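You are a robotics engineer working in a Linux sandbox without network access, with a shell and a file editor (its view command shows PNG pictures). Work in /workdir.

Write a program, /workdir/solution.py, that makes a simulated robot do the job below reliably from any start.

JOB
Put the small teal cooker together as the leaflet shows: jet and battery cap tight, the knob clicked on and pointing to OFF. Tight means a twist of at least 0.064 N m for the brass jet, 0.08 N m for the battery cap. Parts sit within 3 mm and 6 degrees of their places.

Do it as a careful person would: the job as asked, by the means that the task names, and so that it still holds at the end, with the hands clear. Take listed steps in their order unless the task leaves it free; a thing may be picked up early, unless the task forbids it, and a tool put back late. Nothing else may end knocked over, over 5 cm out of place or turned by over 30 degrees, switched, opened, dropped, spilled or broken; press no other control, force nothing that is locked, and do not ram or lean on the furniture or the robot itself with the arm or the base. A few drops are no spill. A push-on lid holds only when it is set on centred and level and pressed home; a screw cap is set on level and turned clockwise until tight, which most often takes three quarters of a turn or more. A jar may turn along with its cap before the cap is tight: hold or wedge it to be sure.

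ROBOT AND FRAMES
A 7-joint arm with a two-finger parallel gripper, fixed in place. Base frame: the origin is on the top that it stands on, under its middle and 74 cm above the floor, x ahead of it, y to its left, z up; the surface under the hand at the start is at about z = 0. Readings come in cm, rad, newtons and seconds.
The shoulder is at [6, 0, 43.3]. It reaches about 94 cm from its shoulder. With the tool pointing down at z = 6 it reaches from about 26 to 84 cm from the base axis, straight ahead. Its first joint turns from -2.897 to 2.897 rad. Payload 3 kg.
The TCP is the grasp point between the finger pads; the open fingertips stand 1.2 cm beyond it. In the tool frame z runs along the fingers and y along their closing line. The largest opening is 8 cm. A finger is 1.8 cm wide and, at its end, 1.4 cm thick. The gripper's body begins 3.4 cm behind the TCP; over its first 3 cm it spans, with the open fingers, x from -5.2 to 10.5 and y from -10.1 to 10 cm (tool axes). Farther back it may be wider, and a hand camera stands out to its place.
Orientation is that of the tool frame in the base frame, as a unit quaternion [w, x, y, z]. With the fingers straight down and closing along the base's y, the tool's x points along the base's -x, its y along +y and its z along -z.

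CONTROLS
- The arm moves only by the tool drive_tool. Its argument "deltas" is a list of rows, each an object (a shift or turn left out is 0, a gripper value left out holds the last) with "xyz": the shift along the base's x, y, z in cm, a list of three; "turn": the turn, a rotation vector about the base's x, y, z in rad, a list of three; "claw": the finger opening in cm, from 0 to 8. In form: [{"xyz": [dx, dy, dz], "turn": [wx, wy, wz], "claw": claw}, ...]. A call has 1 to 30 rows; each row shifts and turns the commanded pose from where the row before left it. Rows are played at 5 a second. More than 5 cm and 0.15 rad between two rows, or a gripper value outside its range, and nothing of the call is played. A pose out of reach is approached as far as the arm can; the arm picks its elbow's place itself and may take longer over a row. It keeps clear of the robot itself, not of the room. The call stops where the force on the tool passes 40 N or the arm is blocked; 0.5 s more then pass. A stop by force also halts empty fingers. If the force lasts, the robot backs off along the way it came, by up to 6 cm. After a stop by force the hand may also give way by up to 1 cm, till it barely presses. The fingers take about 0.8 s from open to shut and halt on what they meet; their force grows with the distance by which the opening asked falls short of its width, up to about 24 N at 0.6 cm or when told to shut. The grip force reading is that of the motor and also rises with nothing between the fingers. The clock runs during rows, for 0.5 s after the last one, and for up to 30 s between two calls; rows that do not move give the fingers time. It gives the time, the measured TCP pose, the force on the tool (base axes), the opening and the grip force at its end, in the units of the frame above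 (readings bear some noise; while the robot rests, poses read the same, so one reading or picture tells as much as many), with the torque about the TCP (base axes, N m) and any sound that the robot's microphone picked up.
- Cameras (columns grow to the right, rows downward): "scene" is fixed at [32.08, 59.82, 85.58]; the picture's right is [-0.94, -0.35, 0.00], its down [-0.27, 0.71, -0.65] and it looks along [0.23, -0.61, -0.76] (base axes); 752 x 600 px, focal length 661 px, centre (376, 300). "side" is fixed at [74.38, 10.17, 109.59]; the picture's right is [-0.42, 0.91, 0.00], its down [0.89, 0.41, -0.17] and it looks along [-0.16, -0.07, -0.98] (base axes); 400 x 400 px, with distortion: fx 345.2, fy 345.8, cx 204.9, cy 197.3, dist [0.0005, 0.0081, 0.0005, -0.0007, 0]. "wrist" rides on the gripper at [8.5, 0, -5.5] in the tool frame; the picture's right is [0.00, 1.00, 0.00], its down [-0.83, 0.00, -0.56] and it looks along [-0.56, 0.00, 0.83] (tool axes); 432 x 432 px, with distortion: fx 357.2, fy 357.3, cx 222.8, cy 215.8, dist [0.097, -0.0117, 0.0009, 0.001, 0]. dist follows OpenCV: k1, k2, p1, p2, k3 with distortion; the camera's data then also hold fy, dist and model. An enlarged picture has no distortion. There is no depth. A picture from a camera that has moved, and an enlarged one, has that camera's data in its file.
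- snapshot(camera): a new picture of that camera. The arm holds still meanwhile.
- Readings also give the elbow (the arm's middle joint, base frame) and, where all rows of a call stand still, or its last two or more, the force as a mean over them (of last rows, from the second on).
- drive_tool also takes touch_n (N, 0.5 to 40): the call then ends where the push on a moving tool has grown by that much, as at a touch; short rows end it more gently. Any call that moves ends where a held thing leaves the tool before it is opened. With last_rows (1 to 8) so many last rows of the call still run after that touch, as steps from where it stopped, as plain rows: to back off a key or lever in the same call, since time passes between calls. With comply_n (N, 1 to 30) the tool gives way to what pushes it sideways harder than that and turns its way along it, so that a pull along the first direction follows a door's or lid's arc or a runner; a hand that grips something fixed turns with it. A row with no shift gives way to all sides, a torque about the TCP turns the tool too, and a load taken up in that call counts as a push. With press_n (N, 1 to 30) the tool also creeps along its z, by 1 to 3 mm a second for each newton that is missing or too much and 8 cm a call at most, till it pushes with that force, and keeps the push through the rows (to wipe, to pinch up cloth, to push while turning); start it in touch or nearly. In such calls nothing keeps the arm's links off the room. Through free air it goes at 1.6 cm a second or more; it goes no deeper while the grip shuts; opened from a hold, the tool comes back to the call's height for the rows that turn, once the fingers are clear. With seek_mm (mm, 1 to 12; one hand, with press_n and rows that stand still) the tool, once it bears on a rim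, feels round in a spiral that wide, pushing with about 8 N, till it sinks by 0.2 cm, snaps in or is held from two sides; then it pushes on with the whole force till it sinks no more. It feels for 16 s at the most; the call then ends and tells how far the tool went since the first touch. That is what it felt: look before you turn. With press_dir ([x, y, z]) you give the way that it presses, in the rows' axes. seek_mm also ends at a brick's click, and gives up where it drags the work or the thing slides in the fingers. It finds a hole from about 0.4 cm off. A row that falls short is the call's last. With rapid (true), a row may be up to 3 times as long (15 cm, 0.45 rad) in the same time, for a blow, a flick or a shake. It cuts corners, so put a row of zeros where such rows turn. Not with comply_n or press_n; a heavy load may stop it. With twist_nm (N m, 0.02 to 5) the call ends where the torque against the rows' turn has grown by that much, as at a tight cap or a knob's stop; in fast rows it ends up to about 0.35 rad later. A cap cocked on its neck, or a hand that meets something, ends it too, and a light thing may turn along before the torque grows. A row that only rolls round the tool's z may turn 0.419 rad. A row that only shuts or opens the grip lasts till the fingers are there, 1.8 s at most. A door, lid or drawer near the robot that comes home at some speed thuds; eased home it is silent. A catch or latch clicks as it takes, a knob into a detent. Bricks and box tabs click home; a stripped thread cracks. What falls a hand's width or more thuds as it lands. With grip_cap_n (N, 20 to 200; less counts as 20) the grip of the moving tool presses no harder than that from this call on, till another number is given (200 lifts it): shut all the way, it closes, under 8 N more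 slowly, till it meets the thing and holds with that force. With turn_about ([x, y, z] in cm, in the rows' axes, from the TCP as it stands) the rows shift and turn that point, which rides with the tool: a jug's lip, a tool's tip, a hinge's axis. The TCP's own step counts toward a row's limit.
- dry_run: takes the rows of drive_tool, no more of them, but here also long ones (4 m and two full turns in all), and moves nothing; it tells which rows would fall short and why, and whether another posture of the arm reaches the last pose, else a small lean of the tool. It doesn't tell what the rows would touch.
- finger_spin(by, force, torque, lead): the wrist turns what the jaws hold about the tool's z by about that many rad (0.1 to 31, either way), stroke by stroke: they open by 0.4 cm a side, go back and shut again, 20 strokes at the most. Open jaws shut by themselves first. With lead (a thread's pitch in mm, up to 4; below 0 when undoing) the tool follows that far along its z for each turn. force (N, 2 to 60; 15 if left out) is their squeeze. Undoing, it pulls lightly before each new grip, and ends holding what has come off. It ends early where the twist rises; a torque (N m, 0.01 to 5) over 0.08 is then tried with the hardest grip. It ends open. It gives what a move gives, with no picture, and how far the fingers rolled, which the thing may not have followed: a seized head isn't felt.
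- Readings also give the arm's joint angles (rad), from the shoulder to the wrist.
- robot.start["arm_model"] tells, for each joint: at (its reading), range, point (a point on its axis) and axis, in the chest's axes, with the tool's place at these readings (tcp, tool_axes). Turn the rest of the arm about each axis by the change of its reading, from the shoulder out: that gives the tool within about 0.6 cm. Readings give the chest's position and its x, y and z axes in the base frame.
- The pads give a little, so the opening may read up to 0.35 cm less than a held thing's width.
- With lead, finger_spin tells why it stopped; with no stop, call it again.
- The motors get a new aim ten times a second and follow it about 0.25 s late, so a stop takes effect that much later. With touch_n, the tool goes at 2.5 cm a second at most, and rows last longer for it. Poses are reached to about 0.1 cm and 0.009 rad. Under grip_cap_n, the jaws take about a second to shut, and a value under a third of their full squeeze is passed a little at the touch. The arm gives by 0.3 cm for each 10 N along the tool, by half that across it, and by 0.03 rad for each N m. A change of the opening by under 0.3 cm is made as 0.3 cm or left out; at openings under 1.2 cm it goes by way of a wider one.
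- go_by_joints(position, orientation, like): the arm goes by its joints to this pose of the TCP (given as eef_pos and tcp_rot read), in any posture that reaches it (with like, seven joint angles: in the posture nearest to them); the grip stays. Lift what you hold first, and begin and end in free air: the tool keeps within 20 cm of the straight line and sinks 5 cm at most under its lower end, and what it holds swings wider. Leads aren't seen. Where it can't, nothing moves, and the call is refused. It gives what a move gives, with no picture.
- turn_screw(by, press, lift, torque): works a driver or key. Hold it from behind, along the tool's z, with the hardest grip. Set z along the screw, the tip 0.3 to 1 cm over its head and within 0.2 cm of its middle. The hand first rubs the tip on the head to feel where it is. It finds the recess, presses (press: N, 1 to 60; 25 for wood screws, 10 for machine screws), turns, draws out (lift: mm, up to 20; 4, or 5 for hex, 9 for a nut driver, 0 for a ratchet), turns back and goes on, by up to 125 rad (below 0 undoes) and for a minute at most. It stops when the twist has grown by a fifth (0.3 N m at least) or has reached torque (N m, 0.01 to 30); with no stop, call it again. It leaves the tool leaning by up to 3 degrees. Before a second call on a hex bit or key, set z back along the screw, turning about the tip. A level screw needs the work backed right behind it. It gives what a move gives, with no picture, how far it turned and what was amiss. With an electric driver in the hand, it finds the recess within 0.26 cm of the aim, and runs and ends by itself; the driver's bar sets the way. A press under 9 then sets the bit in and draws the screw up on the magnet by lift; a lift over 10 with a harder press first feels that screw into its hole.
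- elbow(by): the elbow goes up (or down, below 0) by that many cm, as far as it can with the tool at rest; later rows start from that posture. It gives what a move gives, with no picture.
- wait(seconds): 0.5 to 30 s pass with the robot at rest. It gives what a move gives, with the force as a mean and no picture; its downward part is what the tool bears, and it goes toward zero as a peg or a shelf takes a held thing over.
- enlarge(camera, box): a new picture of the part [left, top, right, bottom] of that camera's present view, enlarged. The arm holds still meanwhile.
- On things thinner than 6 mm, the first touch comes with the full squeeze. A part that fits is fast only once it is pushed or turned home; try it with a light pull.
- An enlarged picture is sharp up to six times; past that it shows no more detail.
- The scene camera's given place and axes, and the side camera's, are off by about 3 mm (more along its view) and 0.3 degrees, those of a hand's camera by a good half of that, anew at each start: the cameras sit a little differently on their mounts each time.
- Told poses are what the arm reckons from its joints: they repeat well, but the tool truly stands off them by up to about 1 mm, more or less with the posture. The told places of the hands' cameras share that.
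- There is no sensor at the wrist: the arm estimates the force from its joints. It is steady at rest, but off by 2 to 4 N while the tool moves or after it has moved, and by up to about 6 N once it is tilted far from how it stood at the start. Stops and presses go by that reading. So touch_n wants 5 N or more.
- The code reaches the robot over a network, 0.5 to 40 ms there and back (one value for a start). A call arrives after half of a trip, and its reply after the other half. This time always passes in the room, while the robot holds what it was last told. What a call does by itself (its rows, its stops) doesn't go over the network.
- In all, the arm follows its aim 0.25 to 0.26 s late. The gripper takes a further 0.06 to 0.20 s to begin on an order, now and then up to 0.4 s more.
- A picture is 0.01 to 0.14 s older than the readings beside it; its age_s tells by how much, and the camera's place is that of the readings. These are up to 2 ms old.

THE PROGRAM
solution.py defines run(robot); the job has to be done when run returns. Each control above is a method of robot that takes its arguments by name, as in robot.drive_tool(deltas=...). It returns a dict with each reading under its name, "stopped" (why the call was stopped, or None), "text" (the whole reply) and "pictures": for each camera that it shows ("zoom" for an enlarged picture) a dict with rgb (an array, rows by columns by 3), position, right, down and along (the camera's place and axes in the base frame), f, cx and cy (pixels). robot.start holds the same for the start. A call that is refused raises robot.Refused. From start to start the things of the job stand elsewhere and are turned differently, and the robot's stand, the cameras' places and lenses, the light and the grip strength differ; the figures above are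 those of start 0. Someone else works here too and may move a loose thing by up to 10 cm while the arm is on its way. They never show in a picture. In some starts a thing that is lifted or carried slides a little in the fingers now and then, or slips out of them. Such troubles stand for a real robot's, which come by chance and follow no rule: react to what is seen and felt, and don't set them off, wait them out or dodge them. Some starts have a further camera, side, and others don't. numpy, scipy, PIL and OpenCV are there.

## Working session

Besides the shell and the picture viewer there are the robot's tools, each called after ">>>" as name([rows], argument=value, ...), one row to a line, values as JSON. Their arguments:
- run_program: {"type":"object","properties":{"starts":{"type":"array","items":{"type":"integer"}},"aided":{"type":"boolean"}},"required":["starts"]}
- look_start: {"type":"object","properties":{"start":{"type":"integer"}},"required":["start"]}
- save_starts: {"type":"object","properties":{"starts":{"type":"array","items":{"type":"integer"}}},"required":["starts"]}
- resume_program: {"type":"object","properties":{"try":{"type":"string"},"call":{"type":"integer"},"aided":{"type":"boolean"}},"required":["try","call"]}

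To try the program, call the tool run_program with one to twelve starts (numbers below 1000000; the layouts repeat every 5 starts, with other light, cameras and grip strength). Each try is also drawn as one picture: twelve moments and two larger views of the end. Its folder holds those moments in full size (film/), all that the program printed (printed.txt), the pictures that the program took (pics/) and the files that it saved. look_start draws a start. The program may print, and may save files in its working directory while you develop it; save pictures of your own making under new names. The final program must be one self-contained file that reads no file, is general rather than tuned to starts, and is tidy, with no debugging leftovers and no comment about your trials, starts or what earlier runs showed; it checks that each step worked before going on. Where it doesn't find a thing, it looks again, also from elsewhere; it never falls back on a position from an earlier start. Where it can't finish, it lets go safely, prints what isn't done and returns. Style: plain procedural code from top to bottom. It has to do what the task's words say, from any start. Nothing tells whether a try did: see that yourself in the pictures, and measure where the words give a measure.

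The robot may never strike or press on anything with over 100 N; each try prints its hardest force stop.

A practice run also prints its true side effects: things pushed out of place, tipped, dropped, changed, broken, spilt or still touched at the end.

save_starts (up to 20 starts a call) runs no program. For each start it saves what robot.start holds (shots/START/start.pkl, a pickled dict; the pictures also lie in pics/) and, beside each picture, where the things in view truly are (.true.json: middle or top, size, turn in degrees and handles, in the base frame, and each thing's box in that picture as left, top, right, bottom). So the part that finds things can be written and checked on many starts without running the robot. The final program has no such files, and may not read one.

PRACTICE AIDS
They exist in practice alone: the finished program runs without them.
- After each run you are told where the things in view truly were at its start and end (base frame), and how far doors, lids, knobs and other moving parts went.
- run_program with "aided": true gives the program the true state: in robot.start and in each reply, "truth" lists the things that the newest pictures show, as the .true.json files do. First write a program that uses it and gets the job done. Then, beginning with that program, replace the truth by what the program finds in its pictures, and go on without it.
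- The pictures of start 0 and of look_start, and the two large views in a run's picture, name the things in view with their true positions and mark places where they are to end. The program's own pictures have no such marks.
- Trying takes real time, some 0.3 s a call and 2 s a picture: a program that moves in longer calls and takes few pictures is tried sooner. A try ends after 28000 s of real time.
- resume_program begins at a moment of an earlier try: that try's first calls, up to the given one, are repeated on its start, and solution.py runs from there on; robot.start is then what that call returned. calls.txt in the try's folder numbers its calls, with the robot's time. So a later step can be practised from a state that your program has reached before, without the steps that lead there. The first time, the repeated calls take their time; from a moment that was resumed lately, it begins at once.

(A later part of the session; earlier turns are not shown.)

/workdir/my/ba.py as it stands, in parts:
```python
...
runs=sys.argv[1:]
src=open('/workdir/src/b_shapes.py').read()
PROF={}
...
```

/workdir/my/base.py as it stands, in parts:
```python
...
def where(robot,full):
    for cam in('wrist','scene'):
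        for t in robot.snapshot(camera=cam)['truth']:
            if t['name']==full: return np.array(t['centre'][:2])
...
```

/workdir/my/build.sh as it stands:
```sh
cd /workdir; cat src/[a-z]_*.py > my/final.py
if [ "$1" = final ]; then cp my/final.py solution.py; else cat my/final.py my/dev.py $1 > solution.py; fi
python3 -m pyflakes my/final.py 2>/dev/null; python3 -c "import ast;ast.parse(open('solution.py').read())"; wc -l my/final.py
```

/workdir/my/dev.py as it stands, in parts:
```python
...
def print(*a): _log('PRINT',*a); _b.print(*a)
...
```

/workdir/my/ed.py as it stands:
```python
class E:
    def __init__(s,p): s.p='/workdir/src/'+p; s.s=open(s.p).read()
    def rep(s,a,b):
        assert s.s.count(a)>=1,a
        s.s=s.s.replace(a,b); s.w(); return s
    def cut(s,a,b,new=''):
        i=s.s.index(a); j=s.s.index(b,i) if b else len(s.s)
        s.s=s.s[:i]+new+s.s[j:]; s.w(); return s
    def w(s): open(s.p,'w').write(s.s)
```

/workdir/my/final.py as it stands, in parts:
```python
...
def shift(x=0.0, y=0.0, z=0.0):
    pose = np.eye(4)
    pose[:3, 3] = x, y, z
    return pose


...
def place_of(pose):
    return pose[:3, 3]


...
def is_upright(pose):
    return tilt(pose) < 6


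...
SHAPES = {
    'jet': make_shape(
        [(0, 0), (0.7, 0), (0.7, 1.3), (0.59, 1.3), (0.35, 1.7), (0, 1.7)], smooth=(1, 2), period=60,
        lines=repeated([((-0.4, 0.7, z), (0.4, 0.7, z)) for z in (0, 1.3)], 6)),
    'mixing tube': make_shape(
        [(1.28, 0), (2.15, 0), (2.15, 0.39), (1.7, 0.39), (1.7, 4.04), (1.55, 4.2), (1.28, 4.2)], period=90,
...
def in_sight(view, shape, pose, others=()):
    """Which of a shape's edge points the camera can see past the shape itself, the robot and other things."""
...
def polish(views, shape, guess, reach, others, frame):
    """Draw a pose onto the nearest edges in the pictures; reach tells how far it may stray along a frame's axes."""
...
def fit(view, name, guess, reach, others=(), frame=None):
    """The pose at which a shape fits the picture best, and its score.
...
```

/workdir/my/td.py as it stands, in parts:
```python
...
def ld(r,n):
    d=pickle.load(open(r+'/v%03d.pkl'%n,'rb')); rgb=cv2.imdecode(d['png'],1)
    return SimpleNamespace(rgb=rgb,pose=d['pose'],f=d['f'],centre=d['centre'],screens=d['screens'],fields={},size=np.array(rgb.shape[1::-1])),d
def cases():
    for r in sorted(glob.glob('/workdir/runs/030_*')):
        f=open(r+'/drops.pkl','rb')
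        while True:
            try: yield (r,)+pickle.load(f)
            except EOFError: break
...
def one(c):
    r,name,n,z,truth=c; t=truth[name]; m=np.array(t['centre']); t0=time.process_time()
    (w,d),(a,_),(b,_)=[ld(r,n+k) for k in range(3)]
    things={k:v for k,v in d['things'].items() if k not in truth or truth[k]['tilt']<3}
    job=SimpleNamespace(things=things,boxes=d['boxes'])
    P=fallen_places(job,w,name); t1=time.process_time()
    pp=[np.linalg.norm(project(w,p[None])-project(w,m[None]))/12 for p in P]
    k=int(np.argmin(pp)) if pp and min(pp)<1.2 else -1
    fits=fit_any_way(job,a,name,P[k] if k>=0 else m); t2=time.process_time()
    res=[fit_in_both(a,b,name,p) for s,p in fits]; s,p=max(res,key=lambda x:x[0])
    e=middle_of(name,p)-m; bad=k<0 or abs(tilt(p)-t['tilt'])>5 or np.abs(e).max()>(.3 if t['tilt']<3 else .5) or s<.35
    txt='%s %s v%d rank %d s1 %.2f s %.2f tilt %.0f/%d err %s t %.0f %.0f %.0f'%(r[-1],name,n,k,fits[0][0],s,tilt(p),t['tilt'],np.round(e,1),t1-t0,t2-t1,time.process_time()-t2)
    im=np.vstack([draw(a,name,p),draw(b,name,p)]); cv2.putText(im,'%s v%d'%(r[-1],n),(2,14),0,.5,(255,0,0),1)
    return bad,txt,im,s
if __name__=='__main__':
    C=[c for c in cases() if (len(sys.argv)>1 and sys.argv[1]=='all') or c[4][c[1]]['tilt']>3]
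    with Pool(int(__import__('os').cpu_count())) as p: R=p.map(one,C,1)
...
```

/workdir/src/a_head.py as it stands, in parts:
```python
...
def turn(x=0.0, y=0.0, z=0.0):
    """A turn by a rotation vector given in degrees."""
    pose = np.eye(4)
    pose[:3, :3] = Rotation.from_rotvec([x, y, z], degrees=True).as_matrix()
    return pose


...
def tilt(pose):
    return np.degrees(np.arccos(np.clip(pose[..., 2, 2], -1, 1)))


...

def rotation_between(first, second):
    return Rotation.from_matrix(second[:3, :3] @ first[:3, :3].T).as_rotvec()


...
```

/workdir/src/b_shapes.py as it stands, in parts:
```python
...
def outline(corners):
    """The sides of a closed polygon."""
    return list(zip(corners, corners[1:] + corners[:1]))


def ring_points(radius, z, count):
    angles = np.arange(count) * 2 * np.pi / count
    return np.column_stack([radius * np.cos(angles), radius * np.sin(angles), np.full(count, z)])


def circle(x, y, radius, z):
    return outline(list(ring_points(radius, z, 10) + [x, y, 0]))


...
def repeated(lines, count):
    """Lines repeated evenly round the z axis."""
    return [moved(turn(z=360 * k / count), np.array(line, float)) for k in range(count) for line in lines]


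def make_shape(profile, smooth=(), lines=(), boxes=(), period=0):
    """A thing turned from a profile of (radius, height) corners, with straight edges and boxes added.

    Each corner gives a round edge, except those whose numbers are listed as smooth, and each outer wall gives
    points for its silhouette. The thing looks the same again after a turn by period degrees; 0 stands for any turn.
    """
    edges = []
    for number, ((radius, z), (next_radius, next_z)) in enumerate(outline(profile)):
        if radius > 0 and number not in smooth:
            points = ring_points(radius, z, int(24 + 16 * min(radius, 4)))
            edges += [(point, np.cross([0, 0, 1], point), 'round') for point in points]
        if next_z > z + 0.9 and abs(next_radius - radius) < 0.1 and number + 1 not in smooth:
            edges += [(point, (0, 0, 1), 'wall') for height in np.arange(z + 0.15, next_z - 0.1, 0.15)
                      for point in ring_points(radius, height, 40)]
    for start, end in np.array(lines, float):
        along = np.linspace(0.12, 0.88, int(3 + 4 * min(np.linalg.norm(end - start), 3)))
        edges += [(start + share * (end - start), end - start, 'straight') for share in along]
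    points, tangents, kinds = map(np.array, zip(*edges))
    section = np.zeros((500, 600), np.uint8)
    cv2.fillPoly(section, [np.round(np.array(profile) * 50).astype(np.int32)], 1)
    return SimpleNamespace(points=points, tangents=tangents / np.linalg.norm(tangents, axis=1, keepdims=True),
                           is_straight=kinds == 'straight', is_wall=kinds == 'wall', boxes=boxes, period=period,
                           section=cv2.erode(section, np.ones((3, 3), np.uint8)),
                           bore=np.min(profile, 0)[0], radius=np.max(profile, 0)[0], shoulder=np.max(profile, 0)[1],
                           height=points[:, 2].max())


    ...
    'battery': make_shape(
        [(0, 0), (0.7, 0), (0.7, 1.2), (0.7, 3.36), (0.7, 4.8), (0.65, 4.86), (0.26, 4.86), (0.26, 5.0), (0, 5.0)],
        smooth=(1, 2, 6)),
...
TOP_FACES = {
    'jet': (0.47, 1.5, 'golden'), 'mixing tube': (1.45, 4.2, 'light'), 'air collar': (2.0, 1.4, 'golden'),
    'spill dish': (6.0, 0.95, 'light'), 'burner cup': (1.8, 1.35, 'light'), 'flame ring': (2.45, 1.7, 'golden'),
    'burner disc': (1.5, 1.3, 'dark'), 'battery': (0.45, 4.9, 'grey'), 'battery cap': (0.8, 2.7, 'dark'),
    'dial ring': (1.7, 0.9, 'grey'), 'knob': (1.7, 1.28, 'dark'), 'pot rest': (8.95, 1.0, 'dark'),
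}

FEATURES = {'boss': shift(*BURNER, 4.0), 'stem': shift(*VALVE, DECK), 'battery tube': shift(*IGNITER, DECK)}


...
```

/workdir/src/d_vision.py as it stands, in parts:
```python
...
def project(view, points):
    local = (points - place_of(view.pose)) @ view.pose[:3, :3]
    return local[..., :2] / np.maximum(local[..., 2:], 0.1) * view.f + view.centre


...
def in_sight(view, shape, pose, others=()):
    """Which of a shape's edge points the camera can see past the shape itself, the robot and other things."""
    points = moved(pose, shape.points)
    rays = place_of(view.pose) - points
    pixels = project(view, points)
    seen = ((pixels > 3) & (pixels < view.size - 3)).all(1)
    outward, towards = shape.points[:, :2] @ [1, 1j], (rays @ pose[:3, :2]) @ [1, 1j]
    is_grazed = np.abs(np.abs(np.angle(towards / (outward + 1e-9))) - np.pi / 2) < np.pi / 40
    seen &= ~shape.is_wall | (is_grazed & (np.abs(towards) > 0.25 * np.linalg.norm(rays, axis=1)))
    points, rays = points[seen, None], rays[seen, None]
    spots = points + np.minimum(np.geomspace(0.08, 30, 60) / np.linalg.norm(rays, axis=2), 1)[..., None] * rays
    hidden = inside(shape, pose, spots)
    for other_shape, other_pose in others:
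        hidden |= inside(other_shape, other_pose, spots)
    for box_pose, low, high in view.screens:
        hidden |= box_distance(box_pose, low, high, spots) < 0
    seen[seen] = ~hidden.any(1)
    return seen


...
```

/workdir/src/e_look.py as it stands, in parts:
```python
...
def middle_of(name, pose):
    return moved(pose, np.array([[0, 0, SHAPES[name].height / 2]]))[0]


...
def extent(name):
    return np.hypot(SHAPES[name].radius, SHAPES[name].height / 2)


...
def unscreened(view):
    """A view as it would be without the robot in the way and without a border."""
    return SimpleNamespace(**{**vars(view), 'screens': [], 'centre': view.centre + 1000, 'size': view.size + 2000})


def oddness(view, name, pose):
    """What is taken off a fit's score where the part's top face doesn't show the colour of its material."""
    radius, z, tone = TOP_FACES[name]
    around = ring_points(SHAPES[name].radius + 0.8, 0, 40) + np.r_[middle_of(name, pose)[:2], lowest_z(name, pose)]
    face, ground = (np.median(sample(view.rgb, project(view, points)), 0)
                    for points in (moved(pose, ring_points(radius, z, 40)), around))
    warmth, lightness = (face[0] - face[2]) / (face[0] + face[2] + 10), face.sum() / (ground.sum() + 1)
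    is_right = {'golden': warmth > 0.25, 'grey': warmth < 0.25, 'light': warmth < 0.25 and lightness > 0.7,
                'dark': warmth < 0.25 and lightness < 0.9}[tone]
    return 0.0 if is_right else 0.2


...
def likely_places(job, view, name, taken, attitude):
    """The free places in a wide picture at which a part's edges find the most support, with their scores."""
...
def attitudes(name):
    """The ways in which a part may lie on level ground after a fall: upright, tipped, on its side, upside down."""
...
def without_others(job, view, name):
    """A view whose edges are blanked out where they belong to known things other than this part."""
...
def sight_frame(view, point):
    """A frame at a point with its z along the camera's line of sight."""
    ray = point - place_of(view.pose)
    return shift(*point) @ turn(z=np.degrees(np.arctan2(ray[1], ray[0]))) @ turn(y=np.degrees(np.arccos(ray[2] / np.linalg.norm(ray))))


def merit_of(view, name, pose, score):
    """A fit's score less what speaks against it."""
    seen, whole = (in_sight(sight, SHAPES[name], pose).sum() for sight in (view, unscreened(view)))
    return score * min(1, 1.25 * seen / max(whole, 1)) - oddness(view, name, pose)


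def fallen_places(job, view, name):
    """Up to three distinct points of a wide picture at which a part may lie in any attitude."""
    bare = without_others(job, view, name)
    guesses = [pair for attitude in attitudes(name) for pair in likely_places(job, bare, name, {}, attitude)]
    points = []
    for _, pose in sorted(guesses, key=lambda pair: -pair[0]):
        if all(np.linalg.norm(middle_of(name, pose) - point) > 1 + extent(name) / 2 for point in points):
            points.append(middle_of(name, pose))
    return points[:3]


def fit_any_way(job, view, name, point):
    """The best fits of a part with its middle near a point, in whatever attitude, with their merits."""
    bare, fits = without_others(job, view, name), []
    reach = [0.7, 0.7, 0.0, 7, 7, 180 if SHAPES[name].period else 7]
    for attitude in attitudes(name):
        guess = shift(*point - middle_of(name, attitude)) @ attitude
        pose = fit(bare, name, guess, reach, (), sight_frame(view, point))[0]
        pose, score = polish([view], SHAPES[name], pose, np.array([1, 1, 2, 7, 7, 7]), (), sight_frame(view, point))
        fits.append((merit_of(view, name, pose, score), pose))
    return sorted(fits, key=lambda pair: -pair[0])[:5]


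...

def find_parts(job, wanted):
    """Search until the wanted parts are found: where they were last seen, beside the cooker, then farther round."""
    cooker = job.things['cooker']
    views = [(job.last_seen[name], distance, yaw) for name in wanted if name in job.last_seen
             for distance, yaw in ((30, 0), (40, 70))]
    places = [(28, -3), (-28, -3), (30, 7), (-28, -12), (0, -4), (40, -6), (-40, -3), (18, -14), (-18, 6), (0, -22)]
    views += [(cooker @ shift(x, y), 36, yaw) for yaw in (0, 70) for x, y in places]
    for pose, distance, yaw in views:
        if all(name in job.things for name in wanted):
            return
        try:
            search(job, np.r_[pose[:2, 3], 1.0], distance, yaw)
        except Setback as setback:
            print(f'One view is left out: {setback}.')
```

View /workdir/my/m.png

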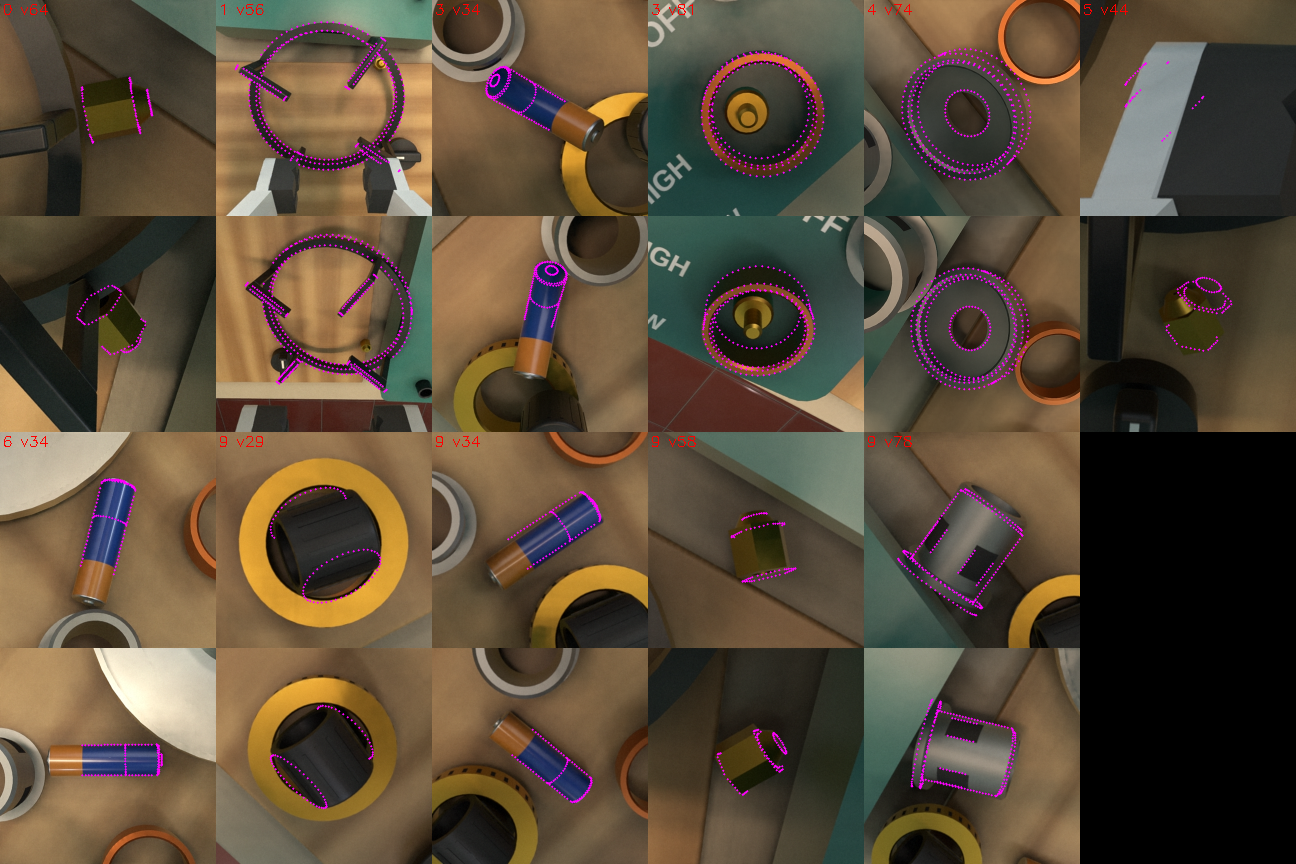

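```bash
cd /workdir && cat > my/e.py <<'E'
from ed import E
b=E('b_shapes.py')
b.cut('def make_shape','    section = np.zeros','''def make_shape(profile, faint=(), lines=(), faint_lines=(), boxes=(), period=0):
    """A thing turned from a profile of (radius, height) corners, with straight edges and boxes added.

    Each corner gives a round edge, and each outer wall gives points for its silhouette. Faint corners, given by
    their numbers, the walls under them and faint lines count only where the thing lies on its side. It looks the
    same again after a turn by period degrees; 0 stands for any turn.
    """
    edges = []
    for number, ((radius, z), (next_radius, next_z)) in enumerate(outline(profile)):
        if radius > 0:
            points = ring_points(radius, z, int(24 + 16 * min(radius, 4)))
            edges += [(point, np.cross([0, 0, 1], point), 'round', number in faint) for point in points]
        if next_z > z + 0.9 and abs(next_radius - radius) < 0.1:
            edges += [(point, (0, 0, 1), 'wall', number + 1 in faint) for height in np.arange(z + 0.15, next_z - 0.1, 0.15)
                      for point in ring_points(radius, height, 40)]
    for number, (start, end) in enumerate(np.array([*lines, *faint_lines], float)):
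        along = np.linspace(0.12, 0.88, int(3 + 4 * min(np.linalg.norm(end - start), 3)))
        edges += [(start + share * (end - start), end - start, 'straight', number >= len(lines)) for share in along]
    points, tangents, kinds, is_faint = map(np.array, zip(*edges))
''')
b.rep("smooth=","faint=").rep("is_wall=kinds == 'wall', boxes=boxes, period=period,\n","is_wall=kinds == 'wall', is_faint=is_faint,\n                           boxes=boxes, period=period,\n")
b.rep("""[(0, 0), (0.7, 0), (0.7, 1.3), (0.59, 1.3), (0.35, 1.7), (0, 1.7)], faint=(1, 2), period=60,
        lines=repeated([((-0.4, 0.7, z), (0.4, 0.7, z)) for z in (0, 1.3)], 6)),""","""[(0, 0), (0.7, 0), (0.7, 1.3), (0.59, 1.3), (0.35, 1.7), (0, 1.7)], faint=(1, 2), period=60,
        lines=repeated([((-0.4, 0.7, z), (0.4, 0.7, z)) for z in (0, 1.3)], 6),
        faint_lines=repeated([((0.81, 0, 0), (0.81, 0, 1.3)), ((0.59, 0, 1.3), (0.35, 0, 1.7))], 6)),""")
b.rep("[(0, 0), (0.7, 0), (0.7, 1.2), (0.7, 3.36)","[(0, 0), (0.7, 0), (0.7, 1.2), (0.7, 3.36)")
d=E('d_vision.py')
d.rep("    seen = ((pixels > 3) & (pixels < view.size - 3)).all(1)\n","    seen = ((pixels > 3) & (pixels < view.size - 3)).all(1) & (~shape.is_faint | lies_on_side(pose))\n")
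E('a_head.py').rep('''def rotation_between''','''def lies_on_side(pose):
    return abs(tilt(pose) - 90) < 50


def rotation_between''')
e=E('e_look.py')
e.rep("    radius, z, tone = TOP_FACES[name]\n","    radius, z, tone = BATTERY_BAND if name == 'battery' and lies_on_side(pose) else TOP_FACES[name]\n")
E('b_shapes.py').rep("\nFEATURES =","BATTERY_BAND = (0.3, 4.1, 'golden')\n\nFEATURES =")
E
(cd my && python3 e.py); sh my/build.sh final >/dev/null; cat > my/tw.py <<'E'
from td import *
def two(c):
    r,name,n,z,truth=c; t=truth[name]; m=np.array(t['centre']); w,d=ld(r,n)
    job=SimpleNamespace(things={k:v for k,v in d['things'].items() if k not in truth or truth[k]['tilt']<3},boxes=d['boxes'])
    P=fallen_places(job,w,name); im=w.rgb.copy()
    pp=[np.linalg.norm(project(w,p[None])-project(w,m[None]))/12 for p in P]
    k=int(np.argmin(pp)) if pp and min(pp)<1.2 else -1
    for p in P: cv2.circle(im,tuple(project(w,p[None])[0].astype(int).tolist()),5,(255,0,255),2)
    cv2.circle(im,tuple(project(w,m[None])[0].astype(int).tolist()),22,(0,255,0),1); cv2.putText(im,'%s %s v%d'%(r[-1],name,n),(2,14),0,.6,(255,0,0),2)
    return k,cv2.resize(im,(324,324),interpolation=cv2.INTER_AREA)
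if __name__=='__main__':
    C=[c for c in cases() if c[4][c[1]]['tilt']>3]
    with Pool(2) as p: R=p.map(two,C,1)
    print([r[0] for r in R]); T=[r[1] for r in R if r[0]<0][:12]
    while len(T)%4 or not T: T.append(0*R[0][1])
    cv2.imwrite('/workdir/my/m.png',np.vstack([np.hstack(T[i:i+4]) for i in range(0,len(T),4)])[...,::-1])
E
export OMP_NUM_THREADS=1 OPENBLAS_NUM_THREADS=1; cd my; time python3 tw.py
```

```text
[0, 0, 0, 0, -1, 0, 0, 0, -1, 0, 0, 0, -1, 0, -1, 0, -1, 0, 0, -1, 0, 0, -1, 0]
real	1m14.350s
user	2m24.787s
sys	0m1.246s
```

View /workdir/my/m.png

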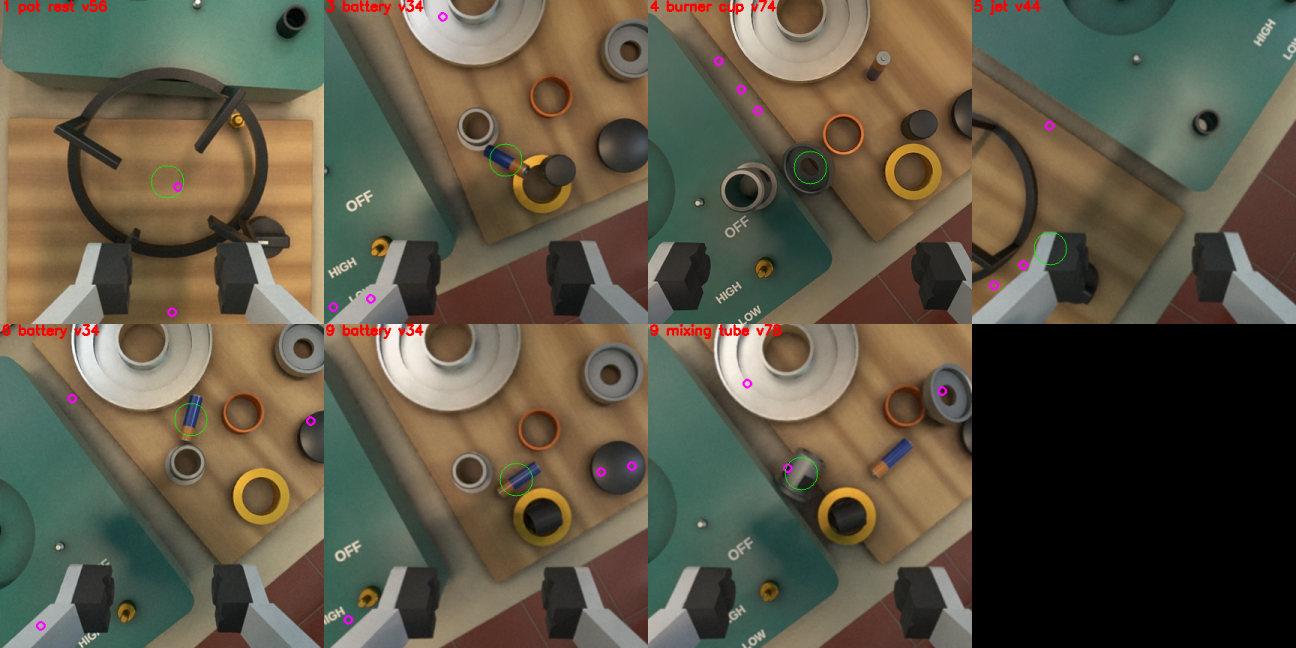

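```bash
cd /workdir && cat > my/e.py <<'E'
from ed import E
d=E('d_vision.py')
d.rep("""    seen &= ~shape.is_wall | (is_grazed & (np.abs(towards) > 0.25 * np.linalg.norm(rays, axis=1)))
""","""    end_on = np.abs(((rays @ pose[:3, :3]) * shape.tangents).sum(1)) / np.linalg.norm(rays, axis=1)
    seen &= np.where(shape.is_wall, is_grazed & (end_on < 0.968), shape.is_straight | (end_on < 0.85))
""")
e=E('e_look.py')
e.rep("""    is_right = {'golden': warmth > 0.25, 'grey': warmth < 0.25, 'light': warmth < 0.25 and lightness > 0.7,
                'dark': warmth < 0.25 and lightness < 0.9}[tone]
""","""    is_right = {'golden': warmth > 0.25, 'grey': warmth < 0.25, 'dark': warmth < 0.25 and lightness < 0.9,
                'light': warmth < 0.25 and lightness > (0.7 if is_upright(pose) else 0.3)}[tone]
""")
e.cut('def fallen_places','def fit_any_way','''def fallen_places(job, view, name):
    """The distinct points of a wide picture at which a part most likely lies, flat or on its side."""
    bare = without_others(job, view, name)
    guesses = [pair for attitude in attitudes(name) for pair in likely_places(job, bare, name, {}, attitude)]
    chosen = []
    for _, pose in sorted(guesses, key=lambda pair: -pair[0]):
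        gaps = [np.linalg.norm(middle_of(name, pose) - middle_of(name, other)) for other in chosen]
        if min(gaps, default=99) > 1 + extent(name) / 2 and sum(lies_on_side(other) == lies_on_side(pose) for other in chosen) < 2:
            chosen.append(pose)
    return [middle_of(name, pose) for pose in chosen]


''')
e.rep("reach = [0.7, 0.7, 0.0, 7, 7,","reach = [0.5 + 0.2 * extent(name)] * 2 + [0, 7, 7,")
E
(cd my && python3 e.py); sh my/build.sh final >/dev/null; sed -i 's/min(pp)<1.2/min(pp)<.8+.2*extent(name)/' my/td.py; export OMP_NUM_THREADS=1 OPENBLAS_NUM_THREADS=1; time python3 my/td.py
```

```text
2 battery cap v27 rank 0 s1 0.62 s 0.41 tilt 90/90 err [ 0.   0.  -0.8] t 6 6 1
3 battery v34 rank -1 s1 0.37 s 0.48 tilt 62/62 err [ 0.1  0.1 -0.1] t 7 6 1
3 air collar v81 rank 0 s1 0.69 s 0.62 tilt 2/180 err [0.1 0.  0. ] t 6 6 1
4 burner cup v74 rank 2 s1 0.30 s 0.36 tilt 27/33 err [-0.   0.1 -0.4] t 7 12 2
5 jet v44 rank -1 s1 0.17 s 0.08 tilt 92/90 err [-0.3 -0.6 -0.1] t 6 9 1
9 battery cap v29 rank 2 s1 0.48 s 0.35 tilt 86/96 err [ 0.   0.3 -0.2] t 6 6 1
9 jet v58 rank 0 s1 0.34 s 0.33 tilt 95/96 err [-0.2 -0.1  0.1] t 6 9 1
9 mixing tube v78 rank -1 s1 0.30 s 0.26 tilt 83/76 err [-0.2 -0.3 -0.1] t 7 8 1
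24 cases 8 bad; good scores [0.38 0.41 0.57] 0 battery cap v27 rank 0 s1 0.64 s 0.44 tilt 94/91 err [-0.   0.   0.2] t 6 6 1
real	3m3.120s
user	5m53.324s
sys	0m3.695s
```

View /workdir/my/m.png

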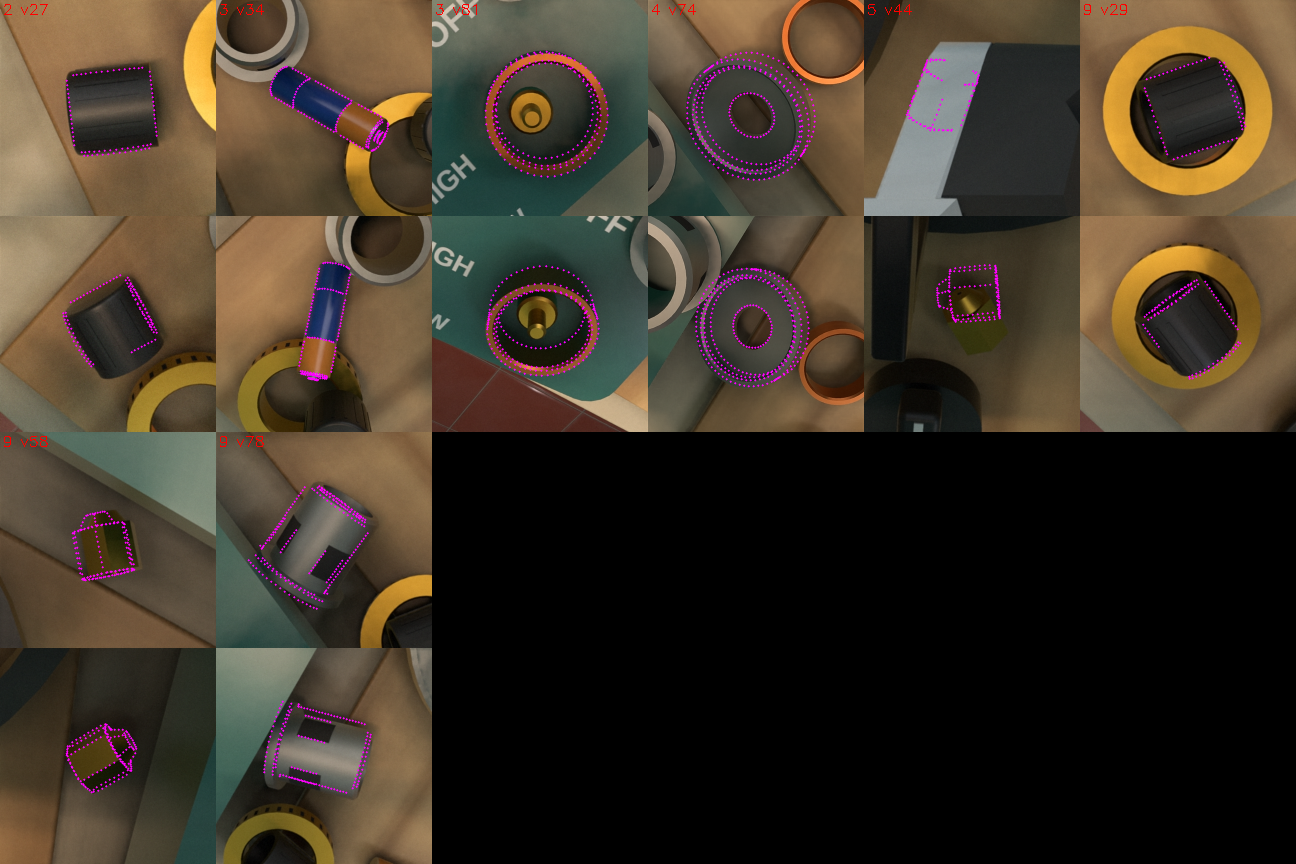

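```bash
cd /workdir && cat > my/e.py <<'E'
from ed import E
e=E('e_look.py')
e.cut('def fit_any_way','def find_parts','''def reduced(view):
    """A view at a third of its size, in which a rough guess is drawn onto its edges more easily."""
    return SimpleNamespace(rgb=cv2.resize(view.rgb, None, fx=1 / 3, fy=1 / 3, interpolation=cv2.INTER_AREA), fields={},
                           pose=view.pose, f=view.f / 3, centre=view.centre / 3, size=view.size / 3, screens=view.screens)


def fit_any_way(job, views, name, point):
    """The pose that best fits all views of a part with its middle near a point, in any attitude, and its merit."""
    small = [reduced(view) for view in views]
    bare = without_others(job, small[0], name)
    frame, size = sight_frame(views[0], point), 0.5 + 0.2 * extent(name) if len(views) == 1 else 0.2
    fits = []
    for attitude in attitudes(name):
        guess = shift(*point - middle_of(name, attitude)) @ attitude
        guess = fit(bare, name, guess, [size, size, 0, 7, 7, 180 if SHAPES[name].period else 7], (), frame)[0]
        pose, score = polish(small, SHAPES[name], guess, np.array([2, 2, 2, 40, 40, 40]), (), frame)
        fits.append((merit_of(small, name, pose, score), pose))
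    fits = [polish(views, SHAPES[name], pose, np.array([1, 1, 1, 15, 15, 15]), (), frame)
            for _, pose in sorted(fits, key=lambda pair: -pair[0])[:6]]
    return max(((pose, merit_of(views, name, pose, score)) for pose, score in fits), key=lambda pair: pair[1])


''')
e.cut('def merit_of','def fallen_places','''def merit_of(views, name, pose, score):
    """A fit's score less what speaks against it: the wrong colour, or that little of the part is in sight."""
    shares = [in_sight(view, SHAPES[name], pose).sum() / max(in_sight(unscreened(view), SHAPES[name], pose).sum(), 1)
              for view in views]
    return score * min(1, 1.25 * np.mean(shares)) - np.mean([oddness(view, name, pose) for view in views])


''')
E
(cd my && python3 e.py); sh my/build.sh final >/dev/null; python3 - <<'E'
s=open('/workdir/my/td.py').read()
i=s.index("    fits=fit_any_way"); j=s.index("    e=middle_of")
s=s[:i]+"""    p,s1=fit_any_way(job,[a],name,P[k] if k>=0 else m); t2=time.process_time()
    p=fit(reduced(b),name,p,[.2,.2,3,7,7,7],(),sight_frame(a,middle_of(name,p)))[0]
    p,s=fit_any_way(job,[a,b],name,middle_of(name,p))
"""+s[j:].replace("fits[0][0]","s1")
s=s.replace("P=fallen_places(job,w,name)","P=fallen_places(job,w,name) if 'w' in sys.argv else [place_of(a.pose)+(m-place_of(a.pose))*1.03+[.3,-.2,0]]").replace("(len(sys.argv)>1 and sys.argv[1]=='all')","'all' in sys.argv")
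open('/workdir/my/td.py','w').write(s)
E
export OMP_NUM_THREADS=1 OPENBLAS_NUM_THREADS=1; time python3 my/td.py
```

```text
3 battery v34 rank 0 s1 0.56 s 0.27 tilt 176/62 err [-0.2 -1.9  0.7] t 0 5 5
3 burner disc v54 rank 0 s1 0.63 s 0.53 tilt 2/180 err [ 0.1  0.1 -0.4] t 0 4 4
3 air collar v81 rank 0 s1 0.63 s 0.62 tilt 1/180 err [0.  0.  0.1] t 0 4 5
5 burner disc v34 rank 0 s1 0.68 s 0.64 tilt 16/23 err [-0.1  0.  -0.3] t 0 4 4
5 jet v44 rank 0 s1 -0.04 s 0.07 tilt 97/90 err [-1.6  0.2  0.2] t 0 2 6
9 battery cap v29 rank 0 s1 0.50 s 0.34 tilt 85/96 err [ 0.   0.3 -0.2] t 0 5 5
9 jet v58 rank 0 s1 0.46 s 0.34 tilt 95/96 err [ 0.  -0.1 -0.2] t 0 9 7
9 mixing tube v78 rank 0 s1 0.41 s 0.40 tilt 85/76 err [ 0.  -0.2 -0.2] t 0 8 7
9 burner disc v83 rank 0 s1 0.69 s 0.66 tilt 16/18 err [ 0.1  0.  -0.6] t 0 4 4
24 cases 9 bad; good scores [0.39 0.41 0.58] 0 battery cap v27 rank 0 s1 0.63 s 0.50 tilt 91/91 err [-0.1  0.1  0. ] t 0 4 4
real	2m23.893s
user	4m43.465s
sys	0m1.698s
```

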